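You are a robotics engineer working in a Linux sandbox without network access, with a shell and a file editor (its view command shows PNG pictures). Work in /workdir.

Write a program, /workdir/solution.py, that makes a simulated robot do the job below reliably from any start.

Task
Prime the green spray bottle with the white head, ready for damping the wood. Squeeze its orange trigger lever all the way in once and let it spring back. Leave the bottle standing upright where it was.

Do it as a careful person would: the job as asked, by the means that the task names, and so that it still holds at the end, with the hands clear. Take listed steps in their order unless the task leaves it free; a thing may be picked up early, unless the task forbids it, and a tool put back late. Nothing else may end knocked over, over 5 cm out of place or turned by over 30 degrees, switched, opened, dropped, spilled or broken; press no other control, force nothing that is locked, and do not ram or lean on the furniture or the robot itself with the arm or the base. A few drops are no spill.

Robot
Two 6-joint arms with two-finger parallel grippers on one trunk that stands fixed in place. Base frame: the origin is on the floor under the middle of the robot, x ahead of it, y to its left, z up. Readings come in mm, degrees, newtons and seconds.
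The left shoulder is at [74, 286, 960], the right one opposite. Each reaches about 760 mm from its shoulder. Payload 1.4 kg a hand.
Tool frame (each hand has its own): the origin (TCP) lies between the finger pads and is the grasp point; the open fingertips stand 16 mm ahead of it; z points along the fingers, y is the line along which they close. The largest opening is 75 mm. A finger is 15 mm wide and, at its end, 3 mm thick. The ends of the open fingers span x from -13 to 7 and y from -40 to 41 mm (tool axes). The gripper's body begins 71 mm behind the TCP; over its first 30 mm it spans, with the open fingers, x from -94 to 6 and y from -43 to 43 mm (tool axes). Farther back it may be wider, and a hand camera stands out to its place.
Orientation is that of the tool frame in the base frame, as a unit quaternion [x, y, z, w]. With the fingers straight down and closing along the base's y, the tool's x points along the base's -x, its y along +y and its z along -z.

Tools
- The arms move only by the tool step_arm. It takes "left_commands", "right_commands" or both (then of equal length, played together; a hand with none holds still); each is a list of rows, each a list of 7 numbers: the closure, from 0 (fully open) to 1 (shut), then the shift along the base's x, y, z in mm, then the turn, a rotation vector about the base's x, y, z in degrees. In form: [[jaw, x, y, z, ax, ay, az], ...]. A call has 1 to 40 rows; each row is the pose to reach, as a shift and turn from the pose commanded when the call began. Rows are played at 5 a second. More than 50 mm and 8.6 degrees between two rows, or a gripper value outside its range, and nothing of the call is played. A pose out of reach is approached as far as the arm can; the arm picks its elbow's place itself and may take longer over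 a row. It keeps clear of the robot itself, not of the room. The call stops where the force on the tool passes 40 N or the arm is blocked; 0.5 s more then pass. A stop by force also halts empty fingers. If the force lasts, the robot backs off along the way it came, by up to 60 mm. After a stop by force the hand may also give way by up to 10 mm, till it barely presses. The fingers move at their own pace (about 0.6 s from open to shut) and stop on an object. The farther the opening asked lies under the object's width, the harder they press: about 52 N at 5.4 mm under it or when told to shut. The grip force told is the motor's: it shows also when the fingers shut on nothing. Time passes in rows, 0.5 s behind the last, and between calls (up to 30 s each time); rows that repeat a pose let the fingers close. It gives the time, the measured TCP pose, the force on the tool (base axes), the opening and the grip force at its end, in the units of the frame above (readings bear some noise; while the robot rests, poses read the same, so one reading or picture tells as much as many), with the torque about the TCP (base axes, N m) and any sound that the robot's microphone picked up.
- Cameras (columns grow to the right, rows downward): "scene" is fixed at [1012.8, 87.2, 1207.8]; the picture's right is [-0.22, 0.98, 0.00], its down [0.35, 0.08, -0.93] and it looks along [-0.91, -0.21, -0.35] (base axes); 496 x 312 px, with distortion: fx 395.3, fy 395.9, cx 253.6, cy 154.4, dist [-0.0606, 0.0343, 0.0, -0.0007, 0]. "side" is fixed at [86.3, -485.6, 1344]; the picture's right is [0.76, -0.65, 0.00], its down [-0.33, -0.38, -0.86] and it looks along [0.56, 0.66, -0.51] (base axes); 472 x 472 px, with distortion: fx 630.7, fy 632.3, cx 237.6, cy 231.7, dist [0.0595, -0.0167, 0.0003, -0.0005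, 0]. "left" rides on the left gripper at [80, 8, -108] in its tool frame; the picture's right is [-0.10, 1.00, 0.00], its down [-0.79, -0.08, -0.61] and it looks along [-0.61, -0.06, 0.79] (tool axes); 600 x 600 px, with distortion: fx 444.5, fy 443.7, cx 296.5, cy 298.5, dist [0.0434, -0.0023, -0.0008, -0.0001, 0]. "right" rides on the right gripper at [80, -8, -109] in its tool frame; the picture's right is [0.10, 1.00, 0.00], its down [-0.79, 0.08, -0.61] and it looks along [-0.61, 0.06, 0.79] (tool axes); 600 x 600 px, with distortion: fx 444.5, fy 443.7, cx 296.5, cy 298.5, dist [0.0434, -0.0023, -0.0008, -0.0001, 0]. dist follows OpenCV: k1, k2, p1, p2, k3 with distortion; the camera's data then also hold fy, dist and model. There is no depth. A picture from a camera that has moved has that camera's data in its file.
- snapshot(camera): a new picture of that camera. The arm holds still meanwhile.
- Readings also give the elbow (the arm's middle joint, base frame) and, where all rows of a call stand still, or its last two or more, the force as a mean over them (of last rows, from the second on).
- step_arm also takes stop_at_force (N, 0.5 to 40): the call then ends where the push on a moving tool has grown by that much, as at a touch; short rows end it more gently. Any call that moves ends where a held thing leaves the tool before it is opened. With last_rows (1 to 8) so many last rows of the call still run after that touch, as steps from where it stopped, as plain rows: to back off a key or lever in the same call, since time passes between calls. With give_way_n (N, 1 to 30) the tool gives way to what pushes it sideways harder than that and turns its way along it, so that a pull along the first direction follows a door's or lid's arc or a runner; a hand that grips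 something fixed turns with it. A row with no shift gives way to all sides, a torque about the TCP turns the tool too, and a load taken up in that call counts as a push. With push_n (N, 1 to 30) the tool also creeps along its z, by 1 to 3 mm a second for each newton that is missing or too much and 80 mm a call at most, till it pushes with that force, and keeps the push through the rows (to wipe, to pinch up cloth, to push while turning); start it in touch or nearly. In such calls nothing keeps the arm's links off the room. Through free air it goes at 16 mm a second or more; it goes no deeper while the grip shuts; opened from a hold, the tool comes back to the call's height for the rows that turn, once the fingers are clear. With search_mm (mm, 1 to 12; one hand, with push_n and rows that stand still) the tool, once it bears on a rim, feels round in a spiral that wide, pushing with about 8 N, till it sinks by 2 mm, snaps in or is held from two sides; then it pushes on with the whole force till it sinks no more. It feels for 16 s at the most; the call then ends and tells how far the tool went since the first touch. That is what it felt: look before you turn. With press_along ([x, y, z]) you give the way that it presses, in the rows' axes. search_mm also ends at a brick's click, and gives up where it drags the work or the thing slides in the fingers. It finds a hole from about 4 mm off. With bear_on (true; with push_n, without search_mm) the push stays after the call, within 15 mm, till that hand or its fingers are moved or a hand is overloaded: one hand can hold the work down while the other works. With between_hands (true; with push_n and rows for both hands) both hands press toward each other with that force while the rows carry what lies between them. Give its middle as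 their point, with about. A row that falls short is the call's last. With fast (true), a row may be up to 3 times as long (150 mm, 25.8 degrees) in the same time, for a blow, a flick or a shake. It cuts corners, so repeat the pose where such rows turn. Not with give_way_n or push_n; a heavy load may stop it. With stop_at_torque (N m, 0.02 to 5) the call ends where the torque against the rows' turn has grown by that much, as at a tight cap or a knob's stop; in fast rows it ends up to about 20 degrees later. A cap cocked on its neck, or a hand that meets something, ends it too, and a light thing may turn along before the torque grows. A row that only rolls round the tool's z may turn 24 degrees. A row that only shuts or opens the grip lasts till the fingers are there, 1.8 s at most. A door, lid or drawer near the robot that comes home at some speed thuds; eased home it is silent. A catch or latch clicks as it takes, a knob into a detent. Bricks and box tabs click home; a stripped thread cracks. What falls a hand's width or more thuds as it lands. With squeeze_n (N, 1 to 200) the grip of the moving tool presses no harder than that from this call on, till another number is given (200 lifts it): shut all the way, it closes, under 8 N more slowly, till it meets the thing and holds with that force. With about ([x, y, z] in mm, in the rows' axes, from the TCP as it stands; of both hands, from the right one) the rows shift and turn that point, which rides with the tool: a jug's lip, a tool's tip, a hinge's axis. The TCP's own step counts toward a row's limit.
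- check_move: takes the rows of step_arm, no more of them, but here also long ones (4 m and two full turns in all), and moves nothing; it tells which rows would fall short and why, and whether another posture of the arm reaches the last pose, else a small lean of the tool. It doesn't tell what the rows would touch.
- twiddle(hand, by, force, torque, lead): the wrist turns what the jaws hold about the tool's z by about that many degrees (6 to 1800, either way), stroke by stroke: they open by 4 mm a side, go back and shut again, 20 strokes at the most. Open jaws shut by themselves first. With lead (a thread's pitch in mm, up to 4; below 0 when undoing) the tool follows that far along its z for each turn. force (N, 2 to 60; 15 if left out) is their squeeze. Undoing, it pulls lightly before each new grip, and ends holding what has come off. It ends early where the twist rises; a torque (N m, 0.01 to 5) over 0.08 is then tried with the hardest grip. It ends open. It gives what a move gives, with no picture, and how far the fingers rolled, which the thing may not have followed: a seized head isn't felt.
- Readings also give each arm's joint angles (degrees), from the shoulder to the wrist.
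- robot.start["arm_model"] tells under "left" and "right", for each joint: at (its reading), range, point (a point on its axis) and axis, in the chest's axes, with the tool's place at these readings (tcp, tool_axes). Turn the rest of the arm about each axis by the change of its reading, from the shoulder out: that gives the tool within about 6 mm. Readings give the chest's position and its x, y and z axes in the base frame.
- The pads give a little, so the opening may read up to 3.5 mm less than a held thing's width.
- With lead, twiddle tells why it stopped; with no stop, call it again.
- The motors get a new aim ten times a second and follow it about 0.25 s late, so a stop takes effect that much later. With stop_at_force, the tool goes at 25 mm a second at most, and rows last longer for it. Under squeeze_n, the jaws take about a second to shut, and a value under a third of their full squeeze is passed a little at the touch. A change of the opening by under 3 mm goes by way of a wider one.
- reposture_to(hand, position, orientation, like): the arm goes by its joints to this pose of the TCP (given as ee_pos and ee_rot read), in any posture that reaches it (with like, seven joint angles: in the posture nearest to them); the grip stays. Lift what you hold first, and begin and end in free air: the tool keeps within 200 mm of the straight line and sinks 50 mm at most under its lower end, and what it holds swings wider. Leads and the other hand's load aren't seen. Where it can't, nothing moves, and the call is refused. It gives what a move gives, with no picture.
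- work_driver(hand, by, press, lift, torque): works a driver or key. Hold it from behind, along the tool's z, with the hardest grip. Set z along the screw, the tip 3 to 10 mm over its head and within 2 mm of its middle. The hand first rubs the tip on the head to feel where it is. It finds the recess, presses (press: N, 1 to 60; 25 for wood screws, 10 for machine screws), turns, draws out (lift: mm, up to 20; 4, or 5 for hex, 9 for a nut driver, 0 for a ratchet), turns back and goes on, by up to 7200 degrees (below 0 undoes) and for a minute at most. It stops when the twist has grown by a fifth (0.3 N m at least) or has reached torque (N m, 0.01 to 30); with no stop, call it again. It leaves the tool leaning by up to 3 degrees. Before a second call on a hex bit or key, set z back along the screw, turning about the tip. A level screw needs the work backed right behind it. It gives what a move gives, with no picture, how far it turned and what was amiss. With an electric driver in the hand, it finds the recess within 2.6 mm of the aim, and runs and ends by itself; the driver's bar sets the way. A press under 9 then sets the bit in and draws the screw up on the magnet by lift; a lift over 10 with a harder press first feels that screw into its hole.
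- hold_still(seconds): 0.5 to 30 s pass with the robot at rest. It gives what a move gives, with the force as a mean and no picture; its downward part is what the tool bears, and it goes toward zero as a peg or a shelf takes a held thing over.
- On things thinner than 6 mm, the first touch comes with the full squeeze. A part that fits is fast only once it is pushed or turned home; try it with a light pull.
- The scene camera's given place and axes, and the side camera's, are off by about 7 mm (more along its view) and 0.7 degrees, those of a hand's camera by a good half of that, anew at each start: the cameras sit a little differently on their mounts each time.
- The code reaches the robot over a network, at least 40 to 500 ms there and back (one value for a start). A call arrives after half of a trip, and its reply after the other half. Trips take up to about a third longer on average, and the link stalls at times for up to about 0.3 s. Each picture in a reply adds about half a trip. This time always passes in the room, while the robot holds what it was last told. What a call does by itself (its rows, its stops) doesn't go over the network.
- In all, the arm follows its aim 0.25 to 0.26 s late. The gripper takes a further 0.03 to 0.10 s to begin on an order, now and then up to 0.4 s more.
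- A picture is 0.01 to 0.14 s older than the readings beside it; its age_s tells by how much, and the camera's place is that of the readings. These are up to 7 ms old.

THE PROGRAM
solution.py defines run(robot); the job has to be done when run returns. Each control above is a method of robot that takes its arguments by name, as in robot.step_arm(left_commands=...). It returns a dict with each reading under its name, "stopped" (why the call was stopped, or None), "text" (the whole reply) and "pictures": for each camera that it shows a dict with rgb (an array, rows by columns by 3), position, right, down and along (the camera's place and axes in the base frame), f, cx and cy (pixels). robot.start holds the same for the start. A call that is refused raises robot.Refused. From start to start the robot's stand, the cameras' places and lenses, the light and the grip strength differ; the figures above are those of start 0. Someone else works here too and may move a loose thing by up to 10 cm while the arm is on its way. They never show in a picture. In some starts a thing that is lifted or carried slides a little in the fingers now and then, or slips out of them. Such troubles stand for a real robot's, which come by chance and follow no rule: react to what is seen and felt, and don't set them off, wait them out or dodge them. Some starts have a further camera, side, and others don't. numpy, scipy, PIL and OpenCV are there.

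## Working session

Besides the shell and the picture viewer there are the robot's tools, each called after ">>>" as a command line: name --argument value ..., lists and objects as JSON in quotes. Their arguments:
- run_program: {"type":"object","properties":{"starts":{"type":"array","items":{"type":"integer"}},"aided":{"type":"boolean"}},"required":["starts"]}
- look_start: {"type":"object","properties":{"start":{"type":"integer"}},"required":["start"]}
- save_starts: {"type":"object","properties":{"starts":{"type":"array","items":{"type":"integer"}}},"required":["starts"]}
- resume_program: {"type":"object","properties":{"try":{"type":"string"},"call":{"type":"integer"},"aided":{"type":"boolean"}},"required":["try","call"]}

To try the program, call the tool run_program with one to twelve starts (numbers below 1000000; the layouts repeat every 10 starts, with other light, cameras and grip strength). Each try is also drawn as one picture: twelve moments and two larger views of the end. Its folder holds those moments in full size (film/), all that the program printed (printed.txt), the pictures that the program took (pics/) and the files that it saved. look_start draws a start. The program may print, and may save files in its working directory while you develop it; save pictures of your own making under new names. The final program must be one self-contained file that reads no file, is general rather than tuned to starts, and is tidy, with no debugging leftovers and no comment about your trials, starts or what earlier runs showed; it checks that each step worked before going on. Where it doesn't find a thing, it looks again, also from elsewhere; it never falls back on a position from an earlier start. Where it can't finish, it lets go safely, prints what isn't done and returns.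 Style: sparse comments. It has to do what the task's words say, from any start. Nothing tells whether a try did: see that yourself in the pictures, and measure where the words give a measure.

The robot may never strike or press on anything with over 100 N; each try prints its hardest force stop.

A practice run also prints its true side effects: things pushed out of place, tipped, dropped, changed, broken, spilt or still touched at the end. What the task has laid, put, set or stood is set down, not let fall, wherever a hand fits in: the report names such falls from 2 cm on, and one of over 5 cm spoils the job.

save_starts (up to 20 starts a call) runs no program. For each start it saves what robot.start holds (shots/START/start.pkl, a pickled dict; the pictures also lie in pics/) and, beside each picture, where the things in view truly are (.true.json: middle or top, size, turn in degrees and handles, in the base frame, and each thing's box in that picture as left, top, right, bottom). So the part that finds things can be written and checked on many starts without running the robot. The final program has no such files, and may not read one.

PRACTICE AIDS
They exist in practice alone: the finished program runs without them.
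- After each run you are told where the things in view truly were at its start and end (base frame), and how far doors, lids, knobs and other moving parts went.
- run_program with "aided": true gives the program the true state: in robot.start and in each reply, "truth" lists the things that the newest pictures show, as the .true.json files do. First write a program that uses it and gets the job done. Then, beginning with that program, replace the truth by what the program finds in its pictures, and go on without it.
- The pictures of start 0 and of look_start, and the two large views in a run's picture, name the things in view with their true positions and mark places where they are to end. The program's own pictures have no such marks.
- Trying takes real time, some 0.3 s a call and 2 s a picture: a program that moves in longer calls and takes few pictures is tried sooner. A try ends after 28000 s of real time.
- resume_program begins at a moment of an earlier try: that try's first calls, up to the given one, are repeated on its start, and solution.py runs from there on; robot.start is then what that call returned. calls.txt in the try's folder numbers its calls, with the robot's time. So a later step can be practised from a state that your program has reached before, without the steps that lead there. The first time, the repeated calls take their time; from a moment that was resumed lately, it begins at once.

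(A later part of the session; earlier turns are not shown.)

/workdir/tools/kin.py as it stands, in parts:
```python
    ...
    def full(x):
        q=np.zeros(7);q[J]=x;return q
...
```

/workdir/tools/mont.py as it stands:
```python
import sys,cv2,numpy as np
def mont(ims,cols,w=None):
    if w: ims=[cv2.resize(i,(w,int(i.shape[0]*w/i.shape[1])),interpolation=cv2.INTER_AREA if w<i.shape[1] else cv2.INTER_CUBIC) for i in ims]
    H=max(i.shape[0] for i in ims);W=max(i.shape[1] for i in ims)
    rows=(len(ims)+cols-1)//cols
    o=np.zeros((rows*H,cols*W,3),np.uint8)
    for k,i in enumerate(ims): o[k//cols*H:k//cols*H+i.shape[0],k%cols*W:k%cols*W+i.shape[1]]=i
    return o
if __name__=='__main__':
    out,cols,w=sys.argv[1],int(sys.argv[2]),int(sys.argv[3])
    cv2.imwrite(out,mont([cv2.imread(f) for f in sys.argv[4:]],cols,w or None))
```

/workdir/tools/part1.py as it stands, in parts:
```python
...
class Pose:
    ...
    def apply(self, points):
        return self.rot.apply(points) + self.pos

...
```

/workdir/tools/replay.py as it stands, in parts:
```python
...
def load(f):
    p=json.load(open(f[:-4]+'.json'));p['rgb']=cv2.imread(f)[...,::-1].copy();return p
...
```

>>> resume_program --try "003_start0" --call 20

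```text
start 0: the program ran to its end; ended at 77 s after 28 calls; force stops 0; side effects: none; picture: runs/005_start0/film.png
truly, at the start (base frame, mm): water spray bottle trigger middle [565.0, -61.0, 980.0], turned to -0.0 degrees (shut 0.0, open 20.0); water spray bottle middle [565.0, -92.0, 912.0], turned -90.0 degrees
truly, at the end (base frame, mm): water spray bottle trigger middle [573.0, -60.0, 980.0], turned to -0.0 degrees (shut 0.0, open 20.0); water spray bottle middle [569.0, -90.0, 912.0], turned -98.0 degrees; right long clamp screw handle middle [806.0, -177.0, 852.0], turned to -0.0 degrees (shut -3024.0, open 1080.0); left long clamp screw handle middle [801.0, 132.0, 852.0], turned to 0.0 degrees (shut -3888.0, open 216.0); pine scrap middle [740.0, -380.0, 809.0], turned -20.0 degrees
truly, parts that move: water spray bottle trigger turns from 0 (shut) to 20 (open) degrees: -0 at the start, -0 to 9.7 on the way, -0 at the end; right long clamp screw handle turns from -3024 (shut) to 1080 (open) degrees: -0 at the start, -0 to -0 on the way, -0 at the end; left long clamp screw handle turns from -3888 (shut) to 216 (open) degrees: 0 at the start, 0 to 0 on the way, 0 at the end; right long clamp sliding jaw slides from 68 (shut) to 1000 (open) mm: 871.4 at the start, 871.4 to 871.4 on the way, 871.4 at the end; left long clamp clutch tab turns from 0 (shut) to 9 (open) degrees: -0 at the start, -0 to -0 on the way, -0 at the end; left long clamp sliding jaw slides from 68 (shut) to 1000 (open) mm: 876.5 at the start, 876.5 to 876.5 on the way, 876.5 at the end; left long clamp swivel pad slides from -27 (shut) to 2 (open) mm: 0 at the start, 0 to 0 on the way, 0 at the end; near cross clamp sliding jaw slides from 68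 (shut) to 1000 (open) mm: 458.2 at the start, 458.2 to 458.2 on the way, 458.2 at the end
[68, 68] 45.9 [570.0, -88.7, 936.9] 67.9 0.0 [1.1, 1.0, -1.2] None
[63, 63] 48.9 [569.7, -88.2, 936.9] 63.0 0.1 [0.2, 0.6, -2.2] None
[59, 59] 51.8 [570.1, -89.7, 936.3] 59.1 6.1 [-0.2, 0.7, -0.7] None
[55, 55] 54.6 [569.6, -90.1, 935.1] 58.8 5.0 [3.0, 1.9, -0.2] stopped in row 2 (right hand): the held thing left the tool; the commanded pose is now the measured one
[51, 51] 57.5 [569.6, -91.0, 934.4] 51.2 0.2 [-0.3, 0.4, 0.5] None
[47, 47] 60.6 [569.8, -92.5, 934.1] 46.7 0.7 [0.1, 1.3, -0.2] None
[0, 0, 0] 64.5 [570.8, -94.1, 935.1] 31.4 30.8 [0.2, -0.2, 0.0] None
time_s: 64.5
left_ee_pos: [269.6, 300.8, 1016.3]
left_ee_rot: [0.001, 1.0, -0.001, 0.0]
left_wrist_force: [0.0, -0.5, -1.2]
left_mean force: [0.16, -0.26, -0.2]
left_ft_torque: [0.0, 0.02, 0.0]
left_gripper_width: 75.1
left_grasp_force: 0.1
left_joint angles: [-0.3, -3.6, 0.0, 99.8, 83.8, 89.9, -0.3]
left_elbow: [63.7, 302.9, 1221.5]
right_ee_pos: [570.8, -94.1, 935.1]
right_ee_rot: [-0.033, 0.739, 0.014, 0.673]
right_wrist_force: [0.2, -0.2, 0.0]
right_mean force: [0.23, 0.03, 0.07]
right_ft_torque: [-0.05, -0.02, -0.02]
right_gripper_width: 31.4
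right_grasp_force: 30.8
right_joint angles: [29.3, 30.8, 0.0, 119.9, -54.8, 115.6, 1.2]
right_elbow: [196.2, -223.9, 1188.1]
right joints allow a turn about the tool's z of: [110.0, -120.0]
chest position: [-0.2, -0.0, 959.9]
chest axes: [[1.0, 0.0, 0.0], [0.0, 1.0, 0.0], [0.0, 0.0, 1.0]]
[0, 0, 0] 67.5 [570.9, -94.2, 935.0] 31.2 51.2 [0.7, 0.0, 0.7] None
[np.float64(34.2), np.float64(38.2), np.float64(42.2), np.float64(46.2), np.float64(50.2), np.float64(54.2), np.float64(58.2), np.float64(62.2), np.float64(66.2), np.float64(70.2), np.float64(74.2), 75, 75] 72.7 [571.0, -93.9, 934.9] 74.2 0.1 [0.5, -0.4, -0.8] None
```

```bash
cd /workdir && ls runs/005_start0/pics | grep png | tr '\n' ' '; python tools/mont.py v/a.png 4 480 $(ls runs/005_start0/pics/*_right.png | tail -9)
```

```text
029_right.png 030_side.png 032_right.png 033_side.png 036_right.png 037_side.png 039_right.png 040_side.png 043_right.png 044_side.png 046_right.png 047_side.png 050_right.png 051_side.png 053_right.png 054_side.png 057_right.png 058_side.png 
```

View /workdir/v/a.png

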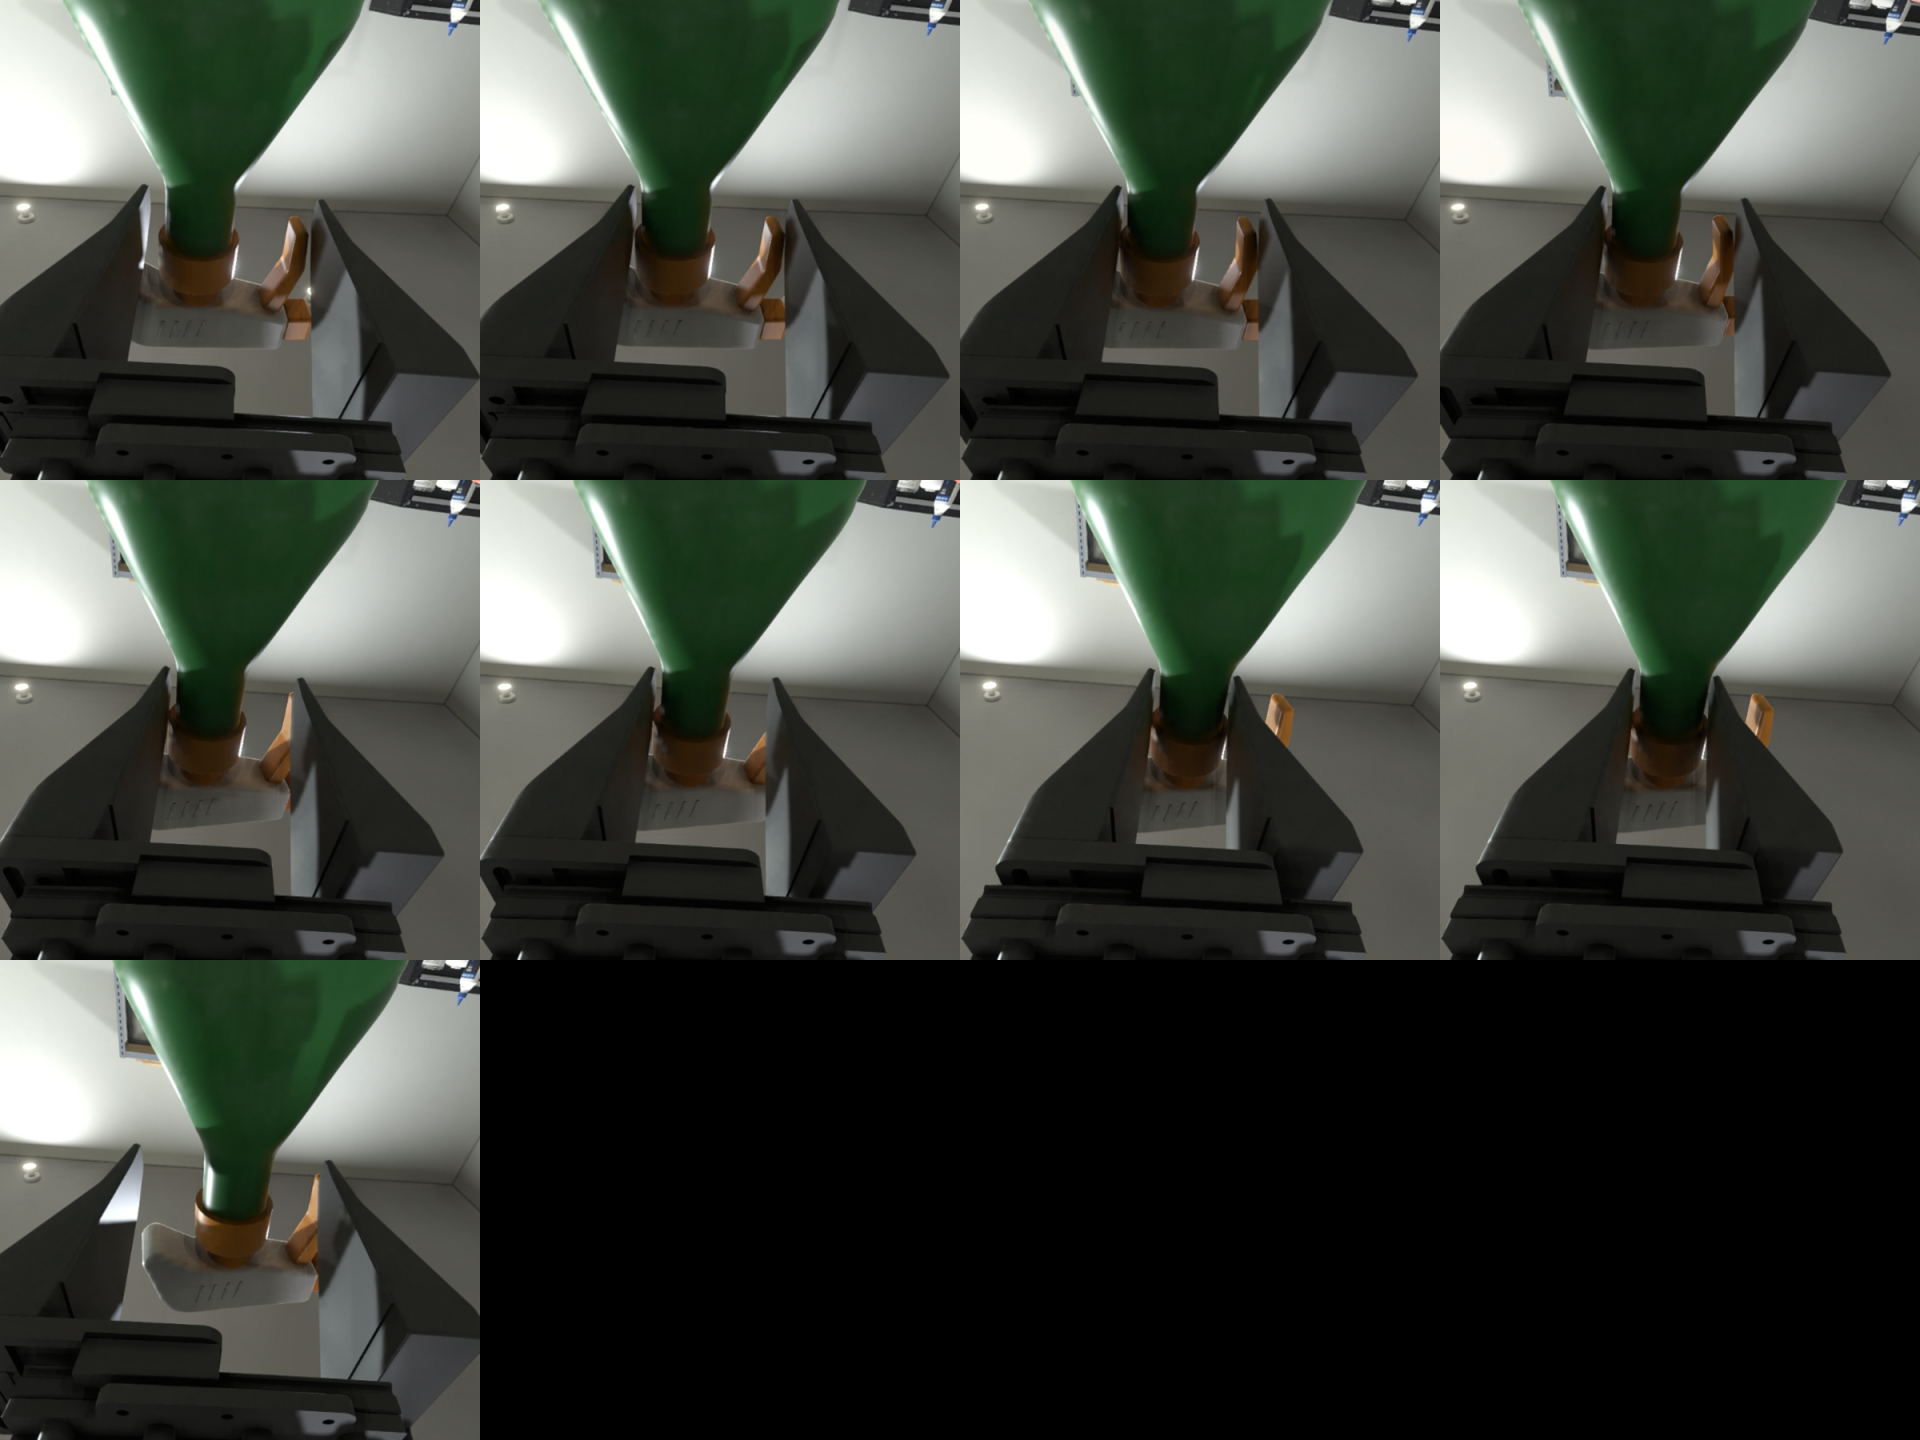

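```bash
cd /workdir && cat > solution.py <<'E'
import numpy as np
def run(robot):
    def j(ops,**k):
        r=robot.step_arm(right_commands=[[float(np.clip(1-o/75,0,1)),0,0,0,0,0,0] for o in ops],**k)
        print(ops[0],r['time_s'],r['right_ee_pos'],r['right_gripper_width'],r['right_grasp_force'],r['right_wrist_force'],r['stopped']);
        robot.snapshot(camera='right');return r
    r=robot.step_arm(right_commands=[[0,8*k/3,0,3*k/3,0,0,0] for k in (1,2,3,3)])
    j([75])
    for o in (63,59,55,51): j([o,o],squeeze_n=35)
    r=j([0,0,0],squeeze_n=35)
    r=j([0,0,0],squeeze_n=60)
    j(list(np.arange(r['right_gripper_width']+3,75,4))+[75,75])
    robot.step_arm(right_commands=[[0,-12*k,0,0,0,0,0] for k in range(1,11)])
E
```

```text
(no output)
```

>>> resume_program --try "003_start0" --call 20

```text
start 0: the program ran to its end; ended at 70 s after 18 calls; force stops 0; side effects: none; picture: runs/006_start0/film.png
truly, at the start (base frame, mm): water spray bottle trigger middle [565.0, -61.0, 980.0], turned to -0.0 degrees (shut 0.0, open 20.0); water spray bottle middle [565.0, -92.0, 912.0], turned -90.0 degrees
truly, at the end (base frame, mm): water spray bottle trigger middle [564.0, -61.0, 980.0], turned to -0.0 degrees (shut 0.0, open 20.0); water spray bottle middle [565.0, -92.0, 912.0], turned -89.0 degrees; right long clamp screw handle middle [806.0, -177.0, 852.0], turned to -0.0 degrees (shut -3024.0, open 1080.0); left long clamp screw handle middle [801.0, 132.0, 852.0], turned to 0.0 degrees (shut -3888.0, open 216.0)
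truly, parts that move: water spray bottle trigger turns from 0 (shut) to 20 (open) degrees: -0 at the start, -0 to 20 on the way, -0 at the end; right long clamp screw handle turns from -3024 (shut) to 1080 (open) degrees: -0 at the start, -0 to -0 on the way, -0 at the end; left long clamp screw handle turns from -3888 (shut) to 216 (open) degrees: 0 at the start, 0 to 0 on the way, 0 at the end; right long clamp sliding jaw slides from 68 (shut) to 1000 (open) mm: 871.4 at the start, 871.4 to 871.4 on the way, 871.4 at the end; right long clamp swivel pad slides from -21 (shut) to 8 (open) mm: -0 at the start, -0 to -0 on the way, -0 at the end; left long clamp clutch tab turns from 0 (shut) to 9 (open) degrees: -0 at the start, -0 to -0 on the way, -0 at the end; left long clamp sliding jaw slides from 68 (shut) to 1000 (open) mm: 876.5 at the start, 876.5 to 876.5 on the way, 876.5 at the end; left long clamp swivel pad slides from -27 (shut) to 2 (open) mm: 0 at the start, 0 to 0 on the way, 0 at the end
75 47.6 [573.9, -89.3, 936.3] 75.1 0.1 [-2.6, -1.2, -1.4] None
63 49.9 [574.0, -89.0, 936.5] 63.1 0.1 [-2.0, -0.6, -1.3] None
59 52.1 [574.4, -90.4, 936.4] 59.1 6.9 [-2.5, -0.9, 0.3] None
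55 54.2 [574.5, -90.8, 935.7] 59.2 5.9 [0.4, -0.3, -0.8] stopped in row 2 (right hand): the held thing left the tool; the commanded pose is now the measured one
51 56.3 [573.6, -91.5, 933.7] 49.8 8.9 [1.4, 0.5, -0.8] stopped in row 2 (right hand): the held thing left the tool; the commanded pose is now the measured one
0 58.7 [573.8, -93.0, 932.8] 47.4 31.3 [-0.1, 0.1, 1.2] None
0 61.2 [573.9, -93.3, 932.8] 46.8 51.0 [0.5, 0.2, 0.7] None
49.8 65.6 [573.1, -91.0, 931.9] 74.2 0.0 [-0.2, -0.4, 0.7] None
```

```bash
cd /workdir && python tools/mont.py v/a.png 4 480 $(ls runs/006_start0/pics/*_right.png | tail -8)
```

```text
(no output)
```

View /workdir/v/a.png

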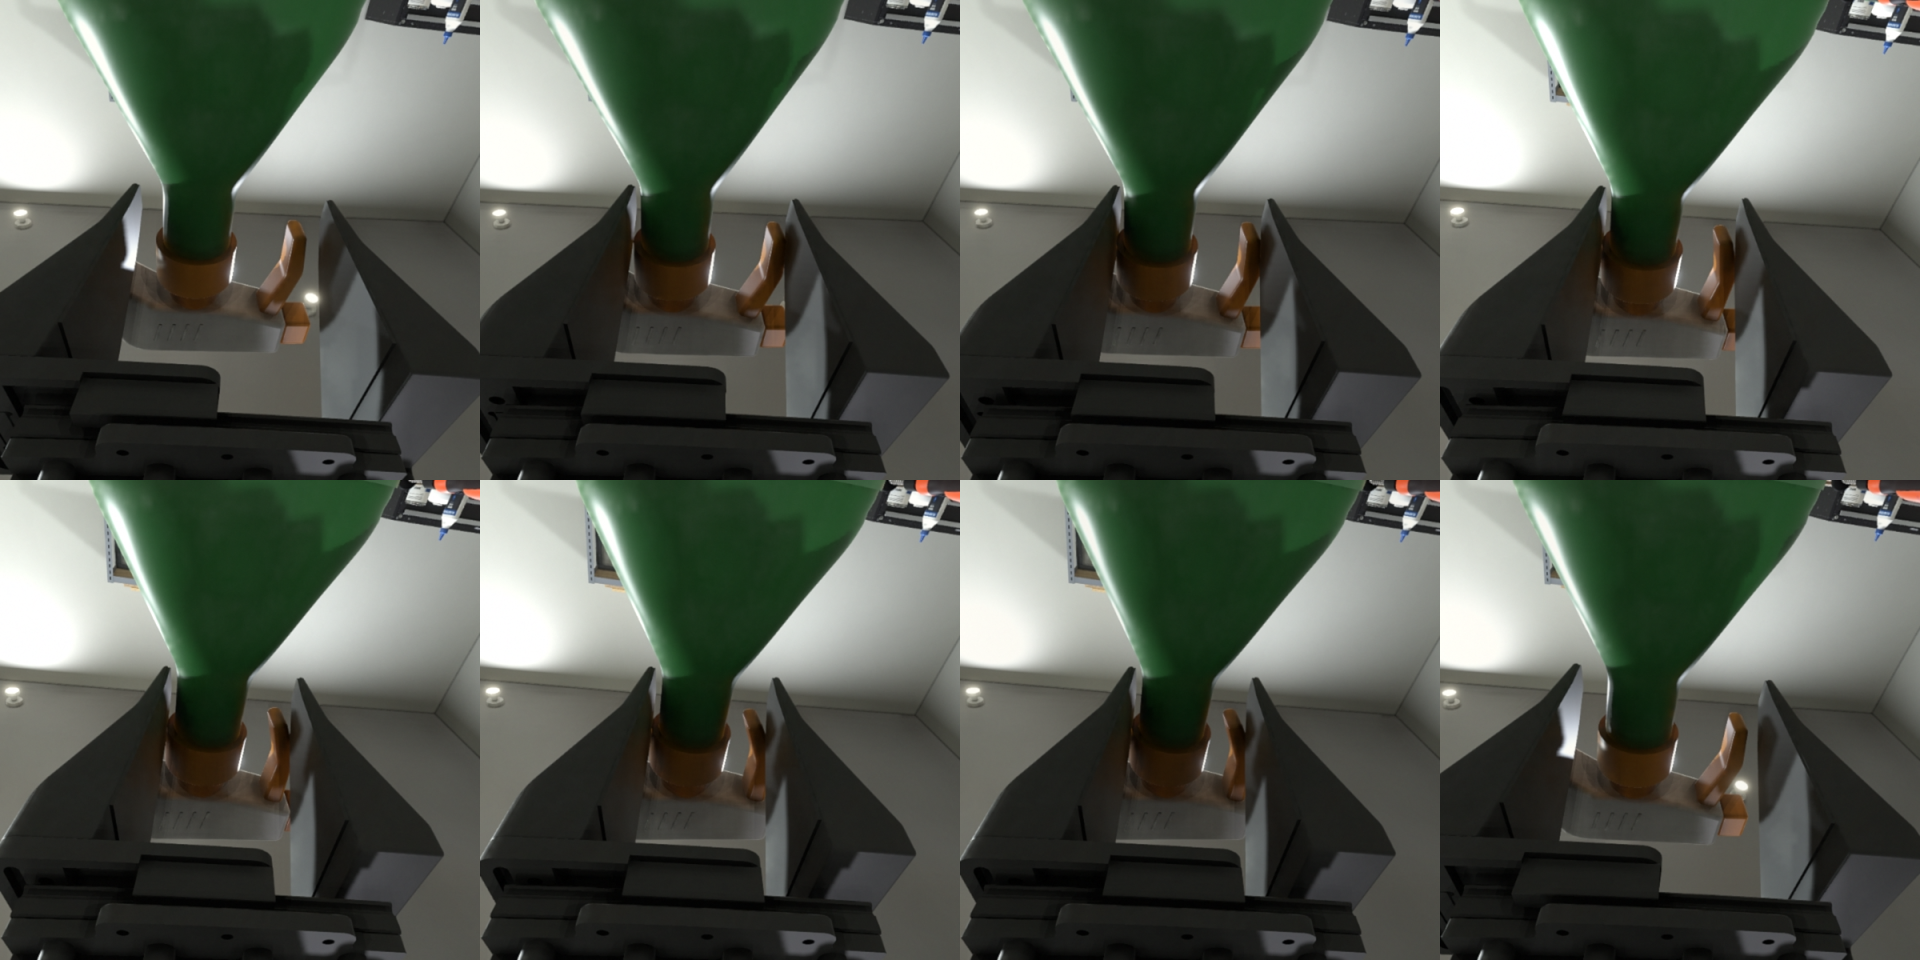

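```bash
cd /workdir && python - <<'E'
import cv2,numpy as np
ims=[]
for f,(x,y,w) in (('runs/003_start0/pics/016_right.png',(150,220,290)),('runs/006_start0/pics/'+sorted(__import__('glob').glob('runs/006_start0/pics/*_right.png'))[-1].split('/')[-1],(150,230,290))):
    im=cv2.imread(f)[y:y+230,x:x+w];im=(255*(im/255)**.7).astype(np.uint8)
    ims.append(cv2.resize(im,None,fx=3.4,fy=3.4,interpolation=cv2.INTER_CUBIC))
cv2.imwrite('v/a.png',np.hstack(ims))
E
cat tools/joint.py; sed -n 1,60p tools/model.py
```

```text
import sys;sys.path.insert(0,'tools')
from model import *;from mont import mont
np.set_printoptions(precision=1,suppress=True,linewidth=200)
F=[list(f) for f in pickle.load(open('v/fits.pkl','rb')) if isinstance(f[3],str) or np.linalg.norm(f[1]-f[3])<40]
D=dict(D0);keys=[k for k in D if k not in('hw','hf','hz0','hz1')]
yoff=0
for rng in (8,6,5,4,3,3,3,2.5):
    P=build(D);Ps=[build({**D,k:D[k]+.02}) for k in keys];nk=len(keys)+1;N=nk+6*len(F)
    H=np.zeros((N,N));g=np.zeros(N);med=[]
    def add(idx,J,r):
        H[np.ix_(idx,idx)]+=J.T@J;g[idx]+=J.T@r
    for j,(v,p,R,p0) in enumerate(F):
        S,_=samples(v,P,p,R);e,ok=edges(v,S,rng);S,e=S[ok],e[ok];r=resid(v,P,p,R,S,e)
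        J=[(resid(v,Q,p,R,S,e)-r)/.02 for Q in Ps]+[0*r]
        J+=[(resid(v,P,p+d*.01,R,S,e)-r)/.01 for d in np.eye(3)]+[(resid(v,P,p,Rot.from_rotvec(d*.01,degrees=True)*R,S,e)-r)/.01 for d in np.eye(3)]
        w=1/np.sqrt(1+(r/(rng/4))**2);med.append(np.median(abs(r)))
        w*=1 if isinstance(p0,str) else .6
        idx=np.r_[:nk,nk+6*j:nk+6*j+6];add(idx,np.array(J).T*w[:,None],r*w)
        b=nk+6*j;rv=(R*Rot.from_euler('z',-90,degrees=True)).as_rotvec(degrees=True)
        if isinstance(p0,str): add(np.r_[b+3:b+6],np.eye(3)*.5,rv*.5)
        else:
            add(np.r_[b+3:b+6],np.eye(3)*6,rv*6)
            add(np.r_[nk-1,b:b+3],np.c_[[0,-1,0],np.eye(3)]*.6,(p-p0-[0,yoff,0])*.6)
    for i,k in enumerate(keys):
        s=10 if k=='ex' else .4
        add([i],np.array([[s]]),np.array([(D[k]-D0[k])*s]))
    x=-np.linalg.solve(H,g)
    for i,k in enumerate(keys): D[k]+=x[i]
    yoff+=x[nk-1]
    for j,f in enumerate(F):
        b=nk+6*j;f[1]=f[1]+x[b:b+3];f[2]=Rot.from_rotvec(x[b+3:b+6],degrees=True)*f[2]
    print(rng,np.round(np.mean(med),2),np.round(med[:8],2),yoff)
print({k:round(float(v),1) for k,v in D.items()})
P=build(D)
for v,p,R,p0 in F[:8]: print(p+R.apply([0,0,175]),R.as_euler('zyx',degrees=True))
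E=np.array([v.ax@(p-p0) for v,p,R,p0 in F[8:]]);print(E.mean(0),E.std(0),np.mean([p-p0 for v,p,R,p0 in F[8:]],0))
cv2.imwrite('v/a.png',mont([draw(v,P,p,R) for v,p,R,p0 in F[:7]+F[24:25]],4,None))
pickle.dump(D,open('v/D.pkl','wb'))
import cv2,numpy as np,pickle,json
from scipy.spatial.transform import Rotation as Rot
from scipy.ndimage import map_coordinates
GREEN,ORANGE,WHITE=1,2,3
ZS=[1,8,75,87,97,107,117,127,135,141,148,167]
D0=dict(rc=16,c0=166.3,c1=184.5,rs=10.7,n0=44.4,n1=57.5,nz=216.8,nh=7.6,nw=7.8,tw=7,
  t0b=32,t0f=40.5,kb=39.7,kf=46.5,kz=180,kzb=181,eb=38.4,ef=43.7,ez=158.9,hw=12.5,hf=44,hz0=197,hz1=206,ex=2.5)
for z,a,b in zip(ZS,[35,40.5,40.5,39.4,35.2,30.5,25.6,20.1,15.8,13.3,13,13],[22,26,26,25,23,20.5,18.5,16.8,15,13.3,13,13]):
    D0[f'a{z}']=a;D0[f'b{z}']=b
def ring(a,b,z,e=2.,n=32):
    t=np.arange(n)*2*np.pi/n;c,s=np.cos(t),np.sin(t)
    return np.c_[a*np.sign(c)*abs(c)**(2/e),b*np.sign(s)*abs(s)**(2/e),np.full(n,z)]
def slab(pr,w): return np.array([[u,v,z] for u,z in pr for v in(-w,w)],float)
def build(D,ang=0):
    P=[]
    def e(z): return 2+(D['ex']-2)*np.clip((150-z)/55,0,1)
    rs=[ring(D[f'a{z}'],D[f'b{z}'],z,e(z)) for z in ZS]
    for a,b in zip(rs,rs[1:]): P.append(('body',GREEN,np.r_[a,b],0))
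    P.append(('collar',ORANGE,np.r_[ring(D['rc'],D['rc'],D['c0']),ring(D['rc'],D['rc'],D['c1'])],0))
    P.append(('stem',ORANGE,np.r_[ring(D['rs'],D['rs'],D['c1']),ring(D['rs'],D['rs'],D['hz0'])],0))
    r=1.5
    up=[(D['t0b']+r+1,201),(D['t0f']-r,202.5),(D['kf']-r,D['kz']),(D['kb']+r,D['kzb'])]
    lo=[(D['kb']+r,D['kzb']),(D['kf']-r,D['kz']),(D['ef']-r,D['ez']+r),(D['eb']+r,D['ez']+r)]
    for pr in(up,lo): P.append(('trigger',ORANGE,slab(pr,D['tw']-r),r))
    P.append(('nozzle',ORANGE,slab([(u,D['nz']+s*(D['nh']-r)) for u in(D['n0']+r,D['n1']-r) for s in(-1,1)],D['nw']-r),r))
    h=3
    P.append(('head',WHITE,slab([(-17,D['hz0']+h-1),(10,D['hz0']+h),(D['hf']-h,D['hz1']+h),(D['hf']-h,222),(-20,221),(-28.5,213)],D['hw']-h),h))
    P.append(('head',WHITE,slab([(-17,D['hz0']+h-1),(-28.5,213),(-35.5,191),(-33,188.5)],D['hw']-h),h))
    return P
class View:
    def __init__(s,pic):
        s.rgb=np.asarray(pic['rgb']);s.pos=np.array(pic['position'],float)
        s.ax=Rot.from_matrix(np.array([pic['right'],pic['down'],pic['along']],float)).as_matrix()
        s.f=np.array([pic['f'],pic.get('fy',pic['f'])]);s.c=np.array([pic['cx'],pic['cy']]);s.dist=np.array(pic.get('dist',[0]*5),float)
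        im=cv2.GaussianBlur(s.rgb.astype(np.float32),(0,0),0.7)
        px=im[::4,::4].reshape(-1,3);px=px[(px.min(1)>40)&(px.max(1)<240)]
        s.im=im/np.median(px/px.mean(1,keepdims=True),0).astype(np.float32)
        hsv=cv2.cvtColor(s.im/255,cv2.COLOR_RGB2HSV);h,sa,v=hsv[...,0],hsv[...,1],hsv[...,2]
        ramp=lambda x,a,b:np.clip((x-a)/(b-a),0,1)
        s.cls={GREEN:ramp(h,75,95)*ramp(h,170,155)*ramp(sa,.1,.45)*ramp(v,.03,.08),ORANGE:ramp(h,10,18)*ramp(h,58,48)*ramp(sa,.12,.62)*ramp(v,.08,.16)}
    def project(s,X):
        c=(X-s.pos)@s.ax.T;z=np.maximum(c[:,2],1);x,y=c[:,0]/z,c[:,1]/z
        k1,k2,p1,p2,k3=s.dist;r=np.minimum(x*x+y*y,1.5);g=1+r*(k1+r*(k2+r*k3))
        return np.c_[x*g+2*p1*x*y+p2*(r+2*x*x),y*g+p1*(r+2*y*y)+2*p2*x*y]*s.f+s.c,z
def order(P,eye):
    def key(i):
        n,c,V,r=P[i]
        if n in('head','nozzle'):
            return (0 if eye[2]<198+max(eye[0]-10,0)*.25*0 else 3,(1 if eye[0]>46 else -1) if n=='nozzle' else 0)
        if n=='trigger': return (2 if eye[0]>25 else .5,0)
        return (1,-abs(V[:,2].mean()-eye[2]))
    return sorted(range(len(P)),key=key)
def samples(v,P,p,R,step=3):
    lab=np.zeros(v.rgb.shape[:2],np.uint8);S=[];off=np.cumsum([0]+[len(q[2]) for q in P])
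    for i in order(P,R.inv().apply(v.pos-p)):
        n,c,V,r=P[i];uv,z=v.project(R.apply(V)+p)
        h=cv2.convexHull(uv.astype(np.float32),returnPoints=False)[:,0];rp=r*v.f[0]/z.mean()
        poly=np.round(uv[h]*16).astype(np.int32)
        cv2.fillConvexPoly(lab,poly,c,shift=4)
        if rp>.7: cv2.polylines(lab,[poly],True,c,max(1,int(round(2*rp-.5))),shift=4)
```

View /workdir/v/a.png

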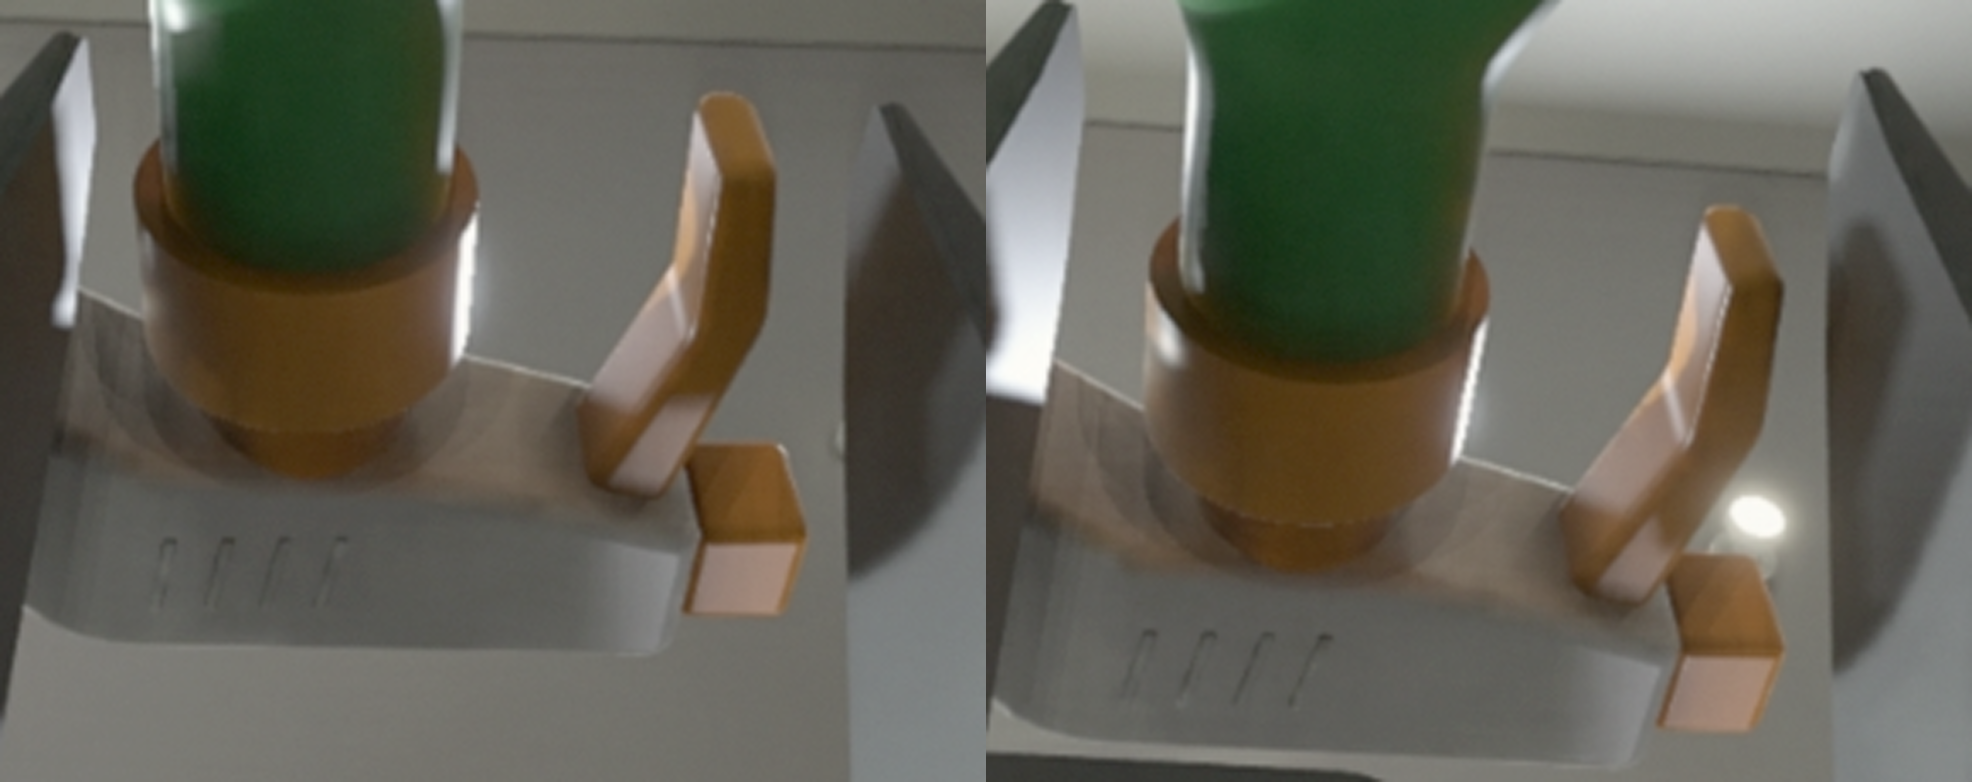

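```bash
cd /workdir && cat tools/part1.py > solution.py && cat >> solution.py <<'E'
import pickle
def run(robot):
    rng=np.random.default_rng(1);log=[]
    def go(side,d,n,h=1):
        return robot.step_arm(**{side+'_commands':[[0,*map(float,np.array(d)*min(k/n,1))] for k in range(1,n+1+h)]})
    s=robot.start
    go('left',[0,300-s['left_ee_pos'][1],20,0,0,0],10)
    r=go('right',[*(np.array([500,-90,1090])-s['right_ee_pos']),0,-90,0],18)
    keep=lambda r:{k:r[k] for k in('right_ee_pos','right_ee_rot','right_joint angles')}
    log.append((np.zeros(6),0,0,keep(r)));at=np.zeros(6)
    for i in range(66):
        n,h=[(2,0),(4,1),(8,4)][i//20%3]
        to=rng.normal(size=6)*[8,6,8,.5,.7,.5] if i<60 else at
        r=go('right',to-at,n,h);log.append((to,n,h,keep(r)));at=to
    pickle.dump((s['arm_model'],log),open('log.pkl','wb'))
E
```

```text
(no output)
```

>>> run_program --starts '[1,4,7]'

```text
start 1: the program ran to its end; ended at 128 s after 68 calls; force stops 0; side effects: none; picture: runs/007_start1/film.png
truly, at the start (base frame, mm): water spray bottle trigger middle [665.0, -11.0, 980.0], turned to -0.0 degrees (shut 0.0, open 20.0); water spray bottle middle [665.0, -42.0, 912.0], turned -90.0 degrees
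truly, at the end (base frame, mm): water spray bottle trigger middle [665.0, -11.0, 980.0], turned to -0.0 degrees (shut 0.0, open 20.0); water spray bottle middle [665.0, -42.0, 912.0], turned -90.0 degrees
truly, parts that move: water spray bottle trigger turns from 0 (shut) to 20 (open) degrees: -0 at the start, -0 to -0 on the way, -0 at the end

start 4: the program ran to its end; ended at 127 s after 68 calls; force stops 0; side effects: none; picture: runs/007_start4/film.png
truly, at the start (base frame, mm): water spray bottle trigger middle [665.0, -11.0, 980.0], turned to -0.0 degrees (shut 0.0, open 20.0); water spray bottle middle [665.0, -42.0, 912.0], turned -90.0 degrees
truly, at the end (base frame, mm): water spray bottle trigger middle [665.0, -11.0, 980.0], turned to -0.0 degrees (shut 0.0, open 20.0); water spray bottle middle [665.0, -42.0, 912.0], turned -90.0 degrees
truly, parts that move: water spray bottle trigger turns from 0 (shut) to 20 (open) degrees: -0 at the start, -0 to -0 on the way, -0 at the end

start 7: the program ran to its end; ended at 139 s after 68 calls; force stops 0; side effects: none; picture: runs/007_start7/film.png
truly, at the start (base frame, mm): water spray bottle trigger middle [665.0, -11.0, 980.0], turned to -0.0 degrees (shut 0.0, open 20.0); water spray bottle middle [665.0, -42.0, 912.0], turned -90.0 degrees
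truly, at the end (base frame, mm): water spray bottle trigger middle [665.0, -11.0, 980.0], turned to -0.0 degrees (shut 0.0, open 20.0); water spray bottle middle [665.0, -42.0, 912.0], turned -90.0 degrees
truly, parts that move: water spray bottle trigger turns from 0 (shut) to 20 (open) degrees: -0 at the start, -0 to -0 on the way, -0 at the end; right long clamp screw handle turns from -3024 (shut) to 1080 (open) degrees: -0 at the start, -0 to -0 on the way, -0 at the end
```

```bash
cd /workdir && cat > tools/slack.py <<'E'
import pickle,numpy as np,cv2
from scipy.spatial.transform import Rotation
np.set_printoptions(precision=2,suppress=True,linewidth=200)
def jac(m,q):
    R=Rotation.identity();t=np.zeros(3);A=[];P=[]
    for a,p,q0,qi in zip(m['axis'],m['point'],m['at'],q):
        a=np.array(a);p=np.array(p)
        if not a.any(): continue
        A.append(R.apply(a));P.append(R.apply(p)+t)
        r=Rotation.from_rotvec(a*(qi-q0),degrees=True);t=t+R.apply(p-r.apply(p));R=R*r
    tcp=R.apply(m['tcp'])+t;A=np.array(A)
    return np.r_[np.radians(np.cross(A,tcp-np.array(P))).T,A.T]
im=np.full((900,1800,3),255,np.uint8)
for k,s in enumerate((1,4,7)):
    m,log=pickle.load(open(f'runs/007_start{s}/log.pkl','rb'))
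    q=np.array([l[3]['right_joint angles'] for l in log]);J=jac(m['right'],q.mean(0))
    R0=Rotation.from_quat(log[0][3]['right_ee_rot']);p=np.array([np.r_[l[3]['right_ee_pos'],(Rotation.from_quat(l[3]['right_ee_rot'])*R0.inv()).as_rotvec(degrees=True)] for l in log])
    c=np.array([l[0] for l in log]);e=np.linalg.solve(J,(c-p).T).T;e-=e.mean(0);q=np.delete(q,2,1);dq=np.diff(q,axis=0);e=e[1:]
    print(s,'tail',p[-7:,:3]-p[-7,:3])
    for g in range(3):
        sl=slice(20*g,20*g+20);sg=np.tanh(dq[sl]/.15);d=(e[sl]*sg).sum(0)/(sg*sg).sum(0);r=e[sl]-d*sg
        print(' grp',g,'delta',d,'res',r.std(0),'cart raw',(e[sl]@J.T).std(0)[:3],'res',(r@J.T).std(0)[:3])
    for j in range(6):
        o=np.array([150+300*j,150+300*k]);cv2.line(im,(o[0]-140,o[1]),(o[0]+140,o[1]),(200,200,200));cv2.line(im,(o[0],o[1]-140),(o[0],o[1]+140),(200,200,200))
        for i in range(60): cv2.circle(im,(int(o[0]+np.clip(dq[i,j]*40,-145,145)),int(o[1]-e[i,j]*120)),3,[(255,0,0),(0,160,0),(0,0,255)][i//20],-1)
print(J);cv2.imwrite('v/a.png',im)
E
python tools/slack.py
```

```text
1 tail [[ 0.   0.   0. ]
 [ 0.1 -0.1  0.1]
 [ 0.1 -0.1  0.2]
 [ 0.2 -0.1  0.2]
 [ 0.2 -0.1  0.3]
 [ 0.3 -0.1  0.3]
 [ 0.3 -0.1  0.4]]
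 grp 0 delta [0.28 0.53 0.53 0.61 0.29 0.16] res [0.09 0.15 0.24 0.44 0.19 0.21] cart raw [1.7  1.55 3.57] res [0.48 0.69 1.82]
 grp 1 delta [0.22 0.6  0.49 0.36 0.23 0.24] res [0.17 0.22 0.17 0.26 0.29 0.13] cart raw [2.07 1.01 3.73] res [0.7  1.04 1.37]
 grp 2 delta [0.23 0.54 0.44 0.52 0.29 0.16] res [0.15 0.12 0.25 0.31 0.26 0.18] cart raw [1.99 1.09 3.84] res [0.62 0.86 1.91]
4 tail [[0.  0.  0. ]
 [0.  0.  0.1]
 [0.  0.  0.2]
 [0.1 0.  0.2]
 [0.1 0.  0.3]
 [0.2 0.  0.4]
 [0.2 0.  0.4]]
 grp 0 delta [0.22 0.53 0.56 0.49 0.36 0.22] res [0.11 0.24 0.21 0.36 0.2  0.19] cart raw [1.74 1.37 3.1 ] res [0.71 0.6  2.09]
 grp 1 delta [0.17 0.59 0.58 0.43 0.26 0.29] res [0.06 0.15 0.18 0.41 0.15 0.2 ] cart raw [1.87 0.91 3.9 ] res [0.38 0.72 1.19]
 grp 2 delta [0.18 0.53 0.58 0.47 0.28 0.22] res [0.08 0.15 0.32 0.48 0.17 0.19] cart raw [1.76 1.1  3.8 ] res [0.69 0.58 1.34]
7 tail [[0.  0.  0. ]
 [0.1 0.  0.1]
 [0.1 0.  0.1]
 [0.2 0.  0.2]
 [0.2 0.  0.3]
 [0.3 0.  0.4]
 [0.3 0.  0.5]]
 grp 0 delta [0.18 0.59 0.54 0.48 0.3  0.23] res [0.15 0.23 0.23 0.37 0.22 0.18] cart raw [2.03 1.17 3.54] res [0.81 0.82 1.53]
 grp 1 delta [0.18 0.55 0.47 0.46 0.22 0.21] res [0.12 0.21 0.32 0.34 0.14 0.15] cart raw [1.94 0.75 4.12] res [0.95 0.78 2.19]
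 grp 2 delta [0.15 0.55 0.54 0.61 0.27 0.21] res [0.13 0.22 0.26 0.47 0.26 0.23] cart raw [1.94 1.01 3.67] res [0.65 0.87 1.91]
[[-3.65  1.76 -1.89 -0.59 -0.   -0.  ]
 [ 7.68  1.34 -1.45 -0.45 -2.9   0.77]
 [ 0.   -7.97 -7.69 -3.6  -0.01 -0.  ]
 [ 0.   -0.61 -0.61 -0.61  0.    1.  ]
 [ 0.    0.79  0.79  0.79  0.    0.  ]
 [ 1.    0.   -0.   -0.   -1.    0.  ]]
```

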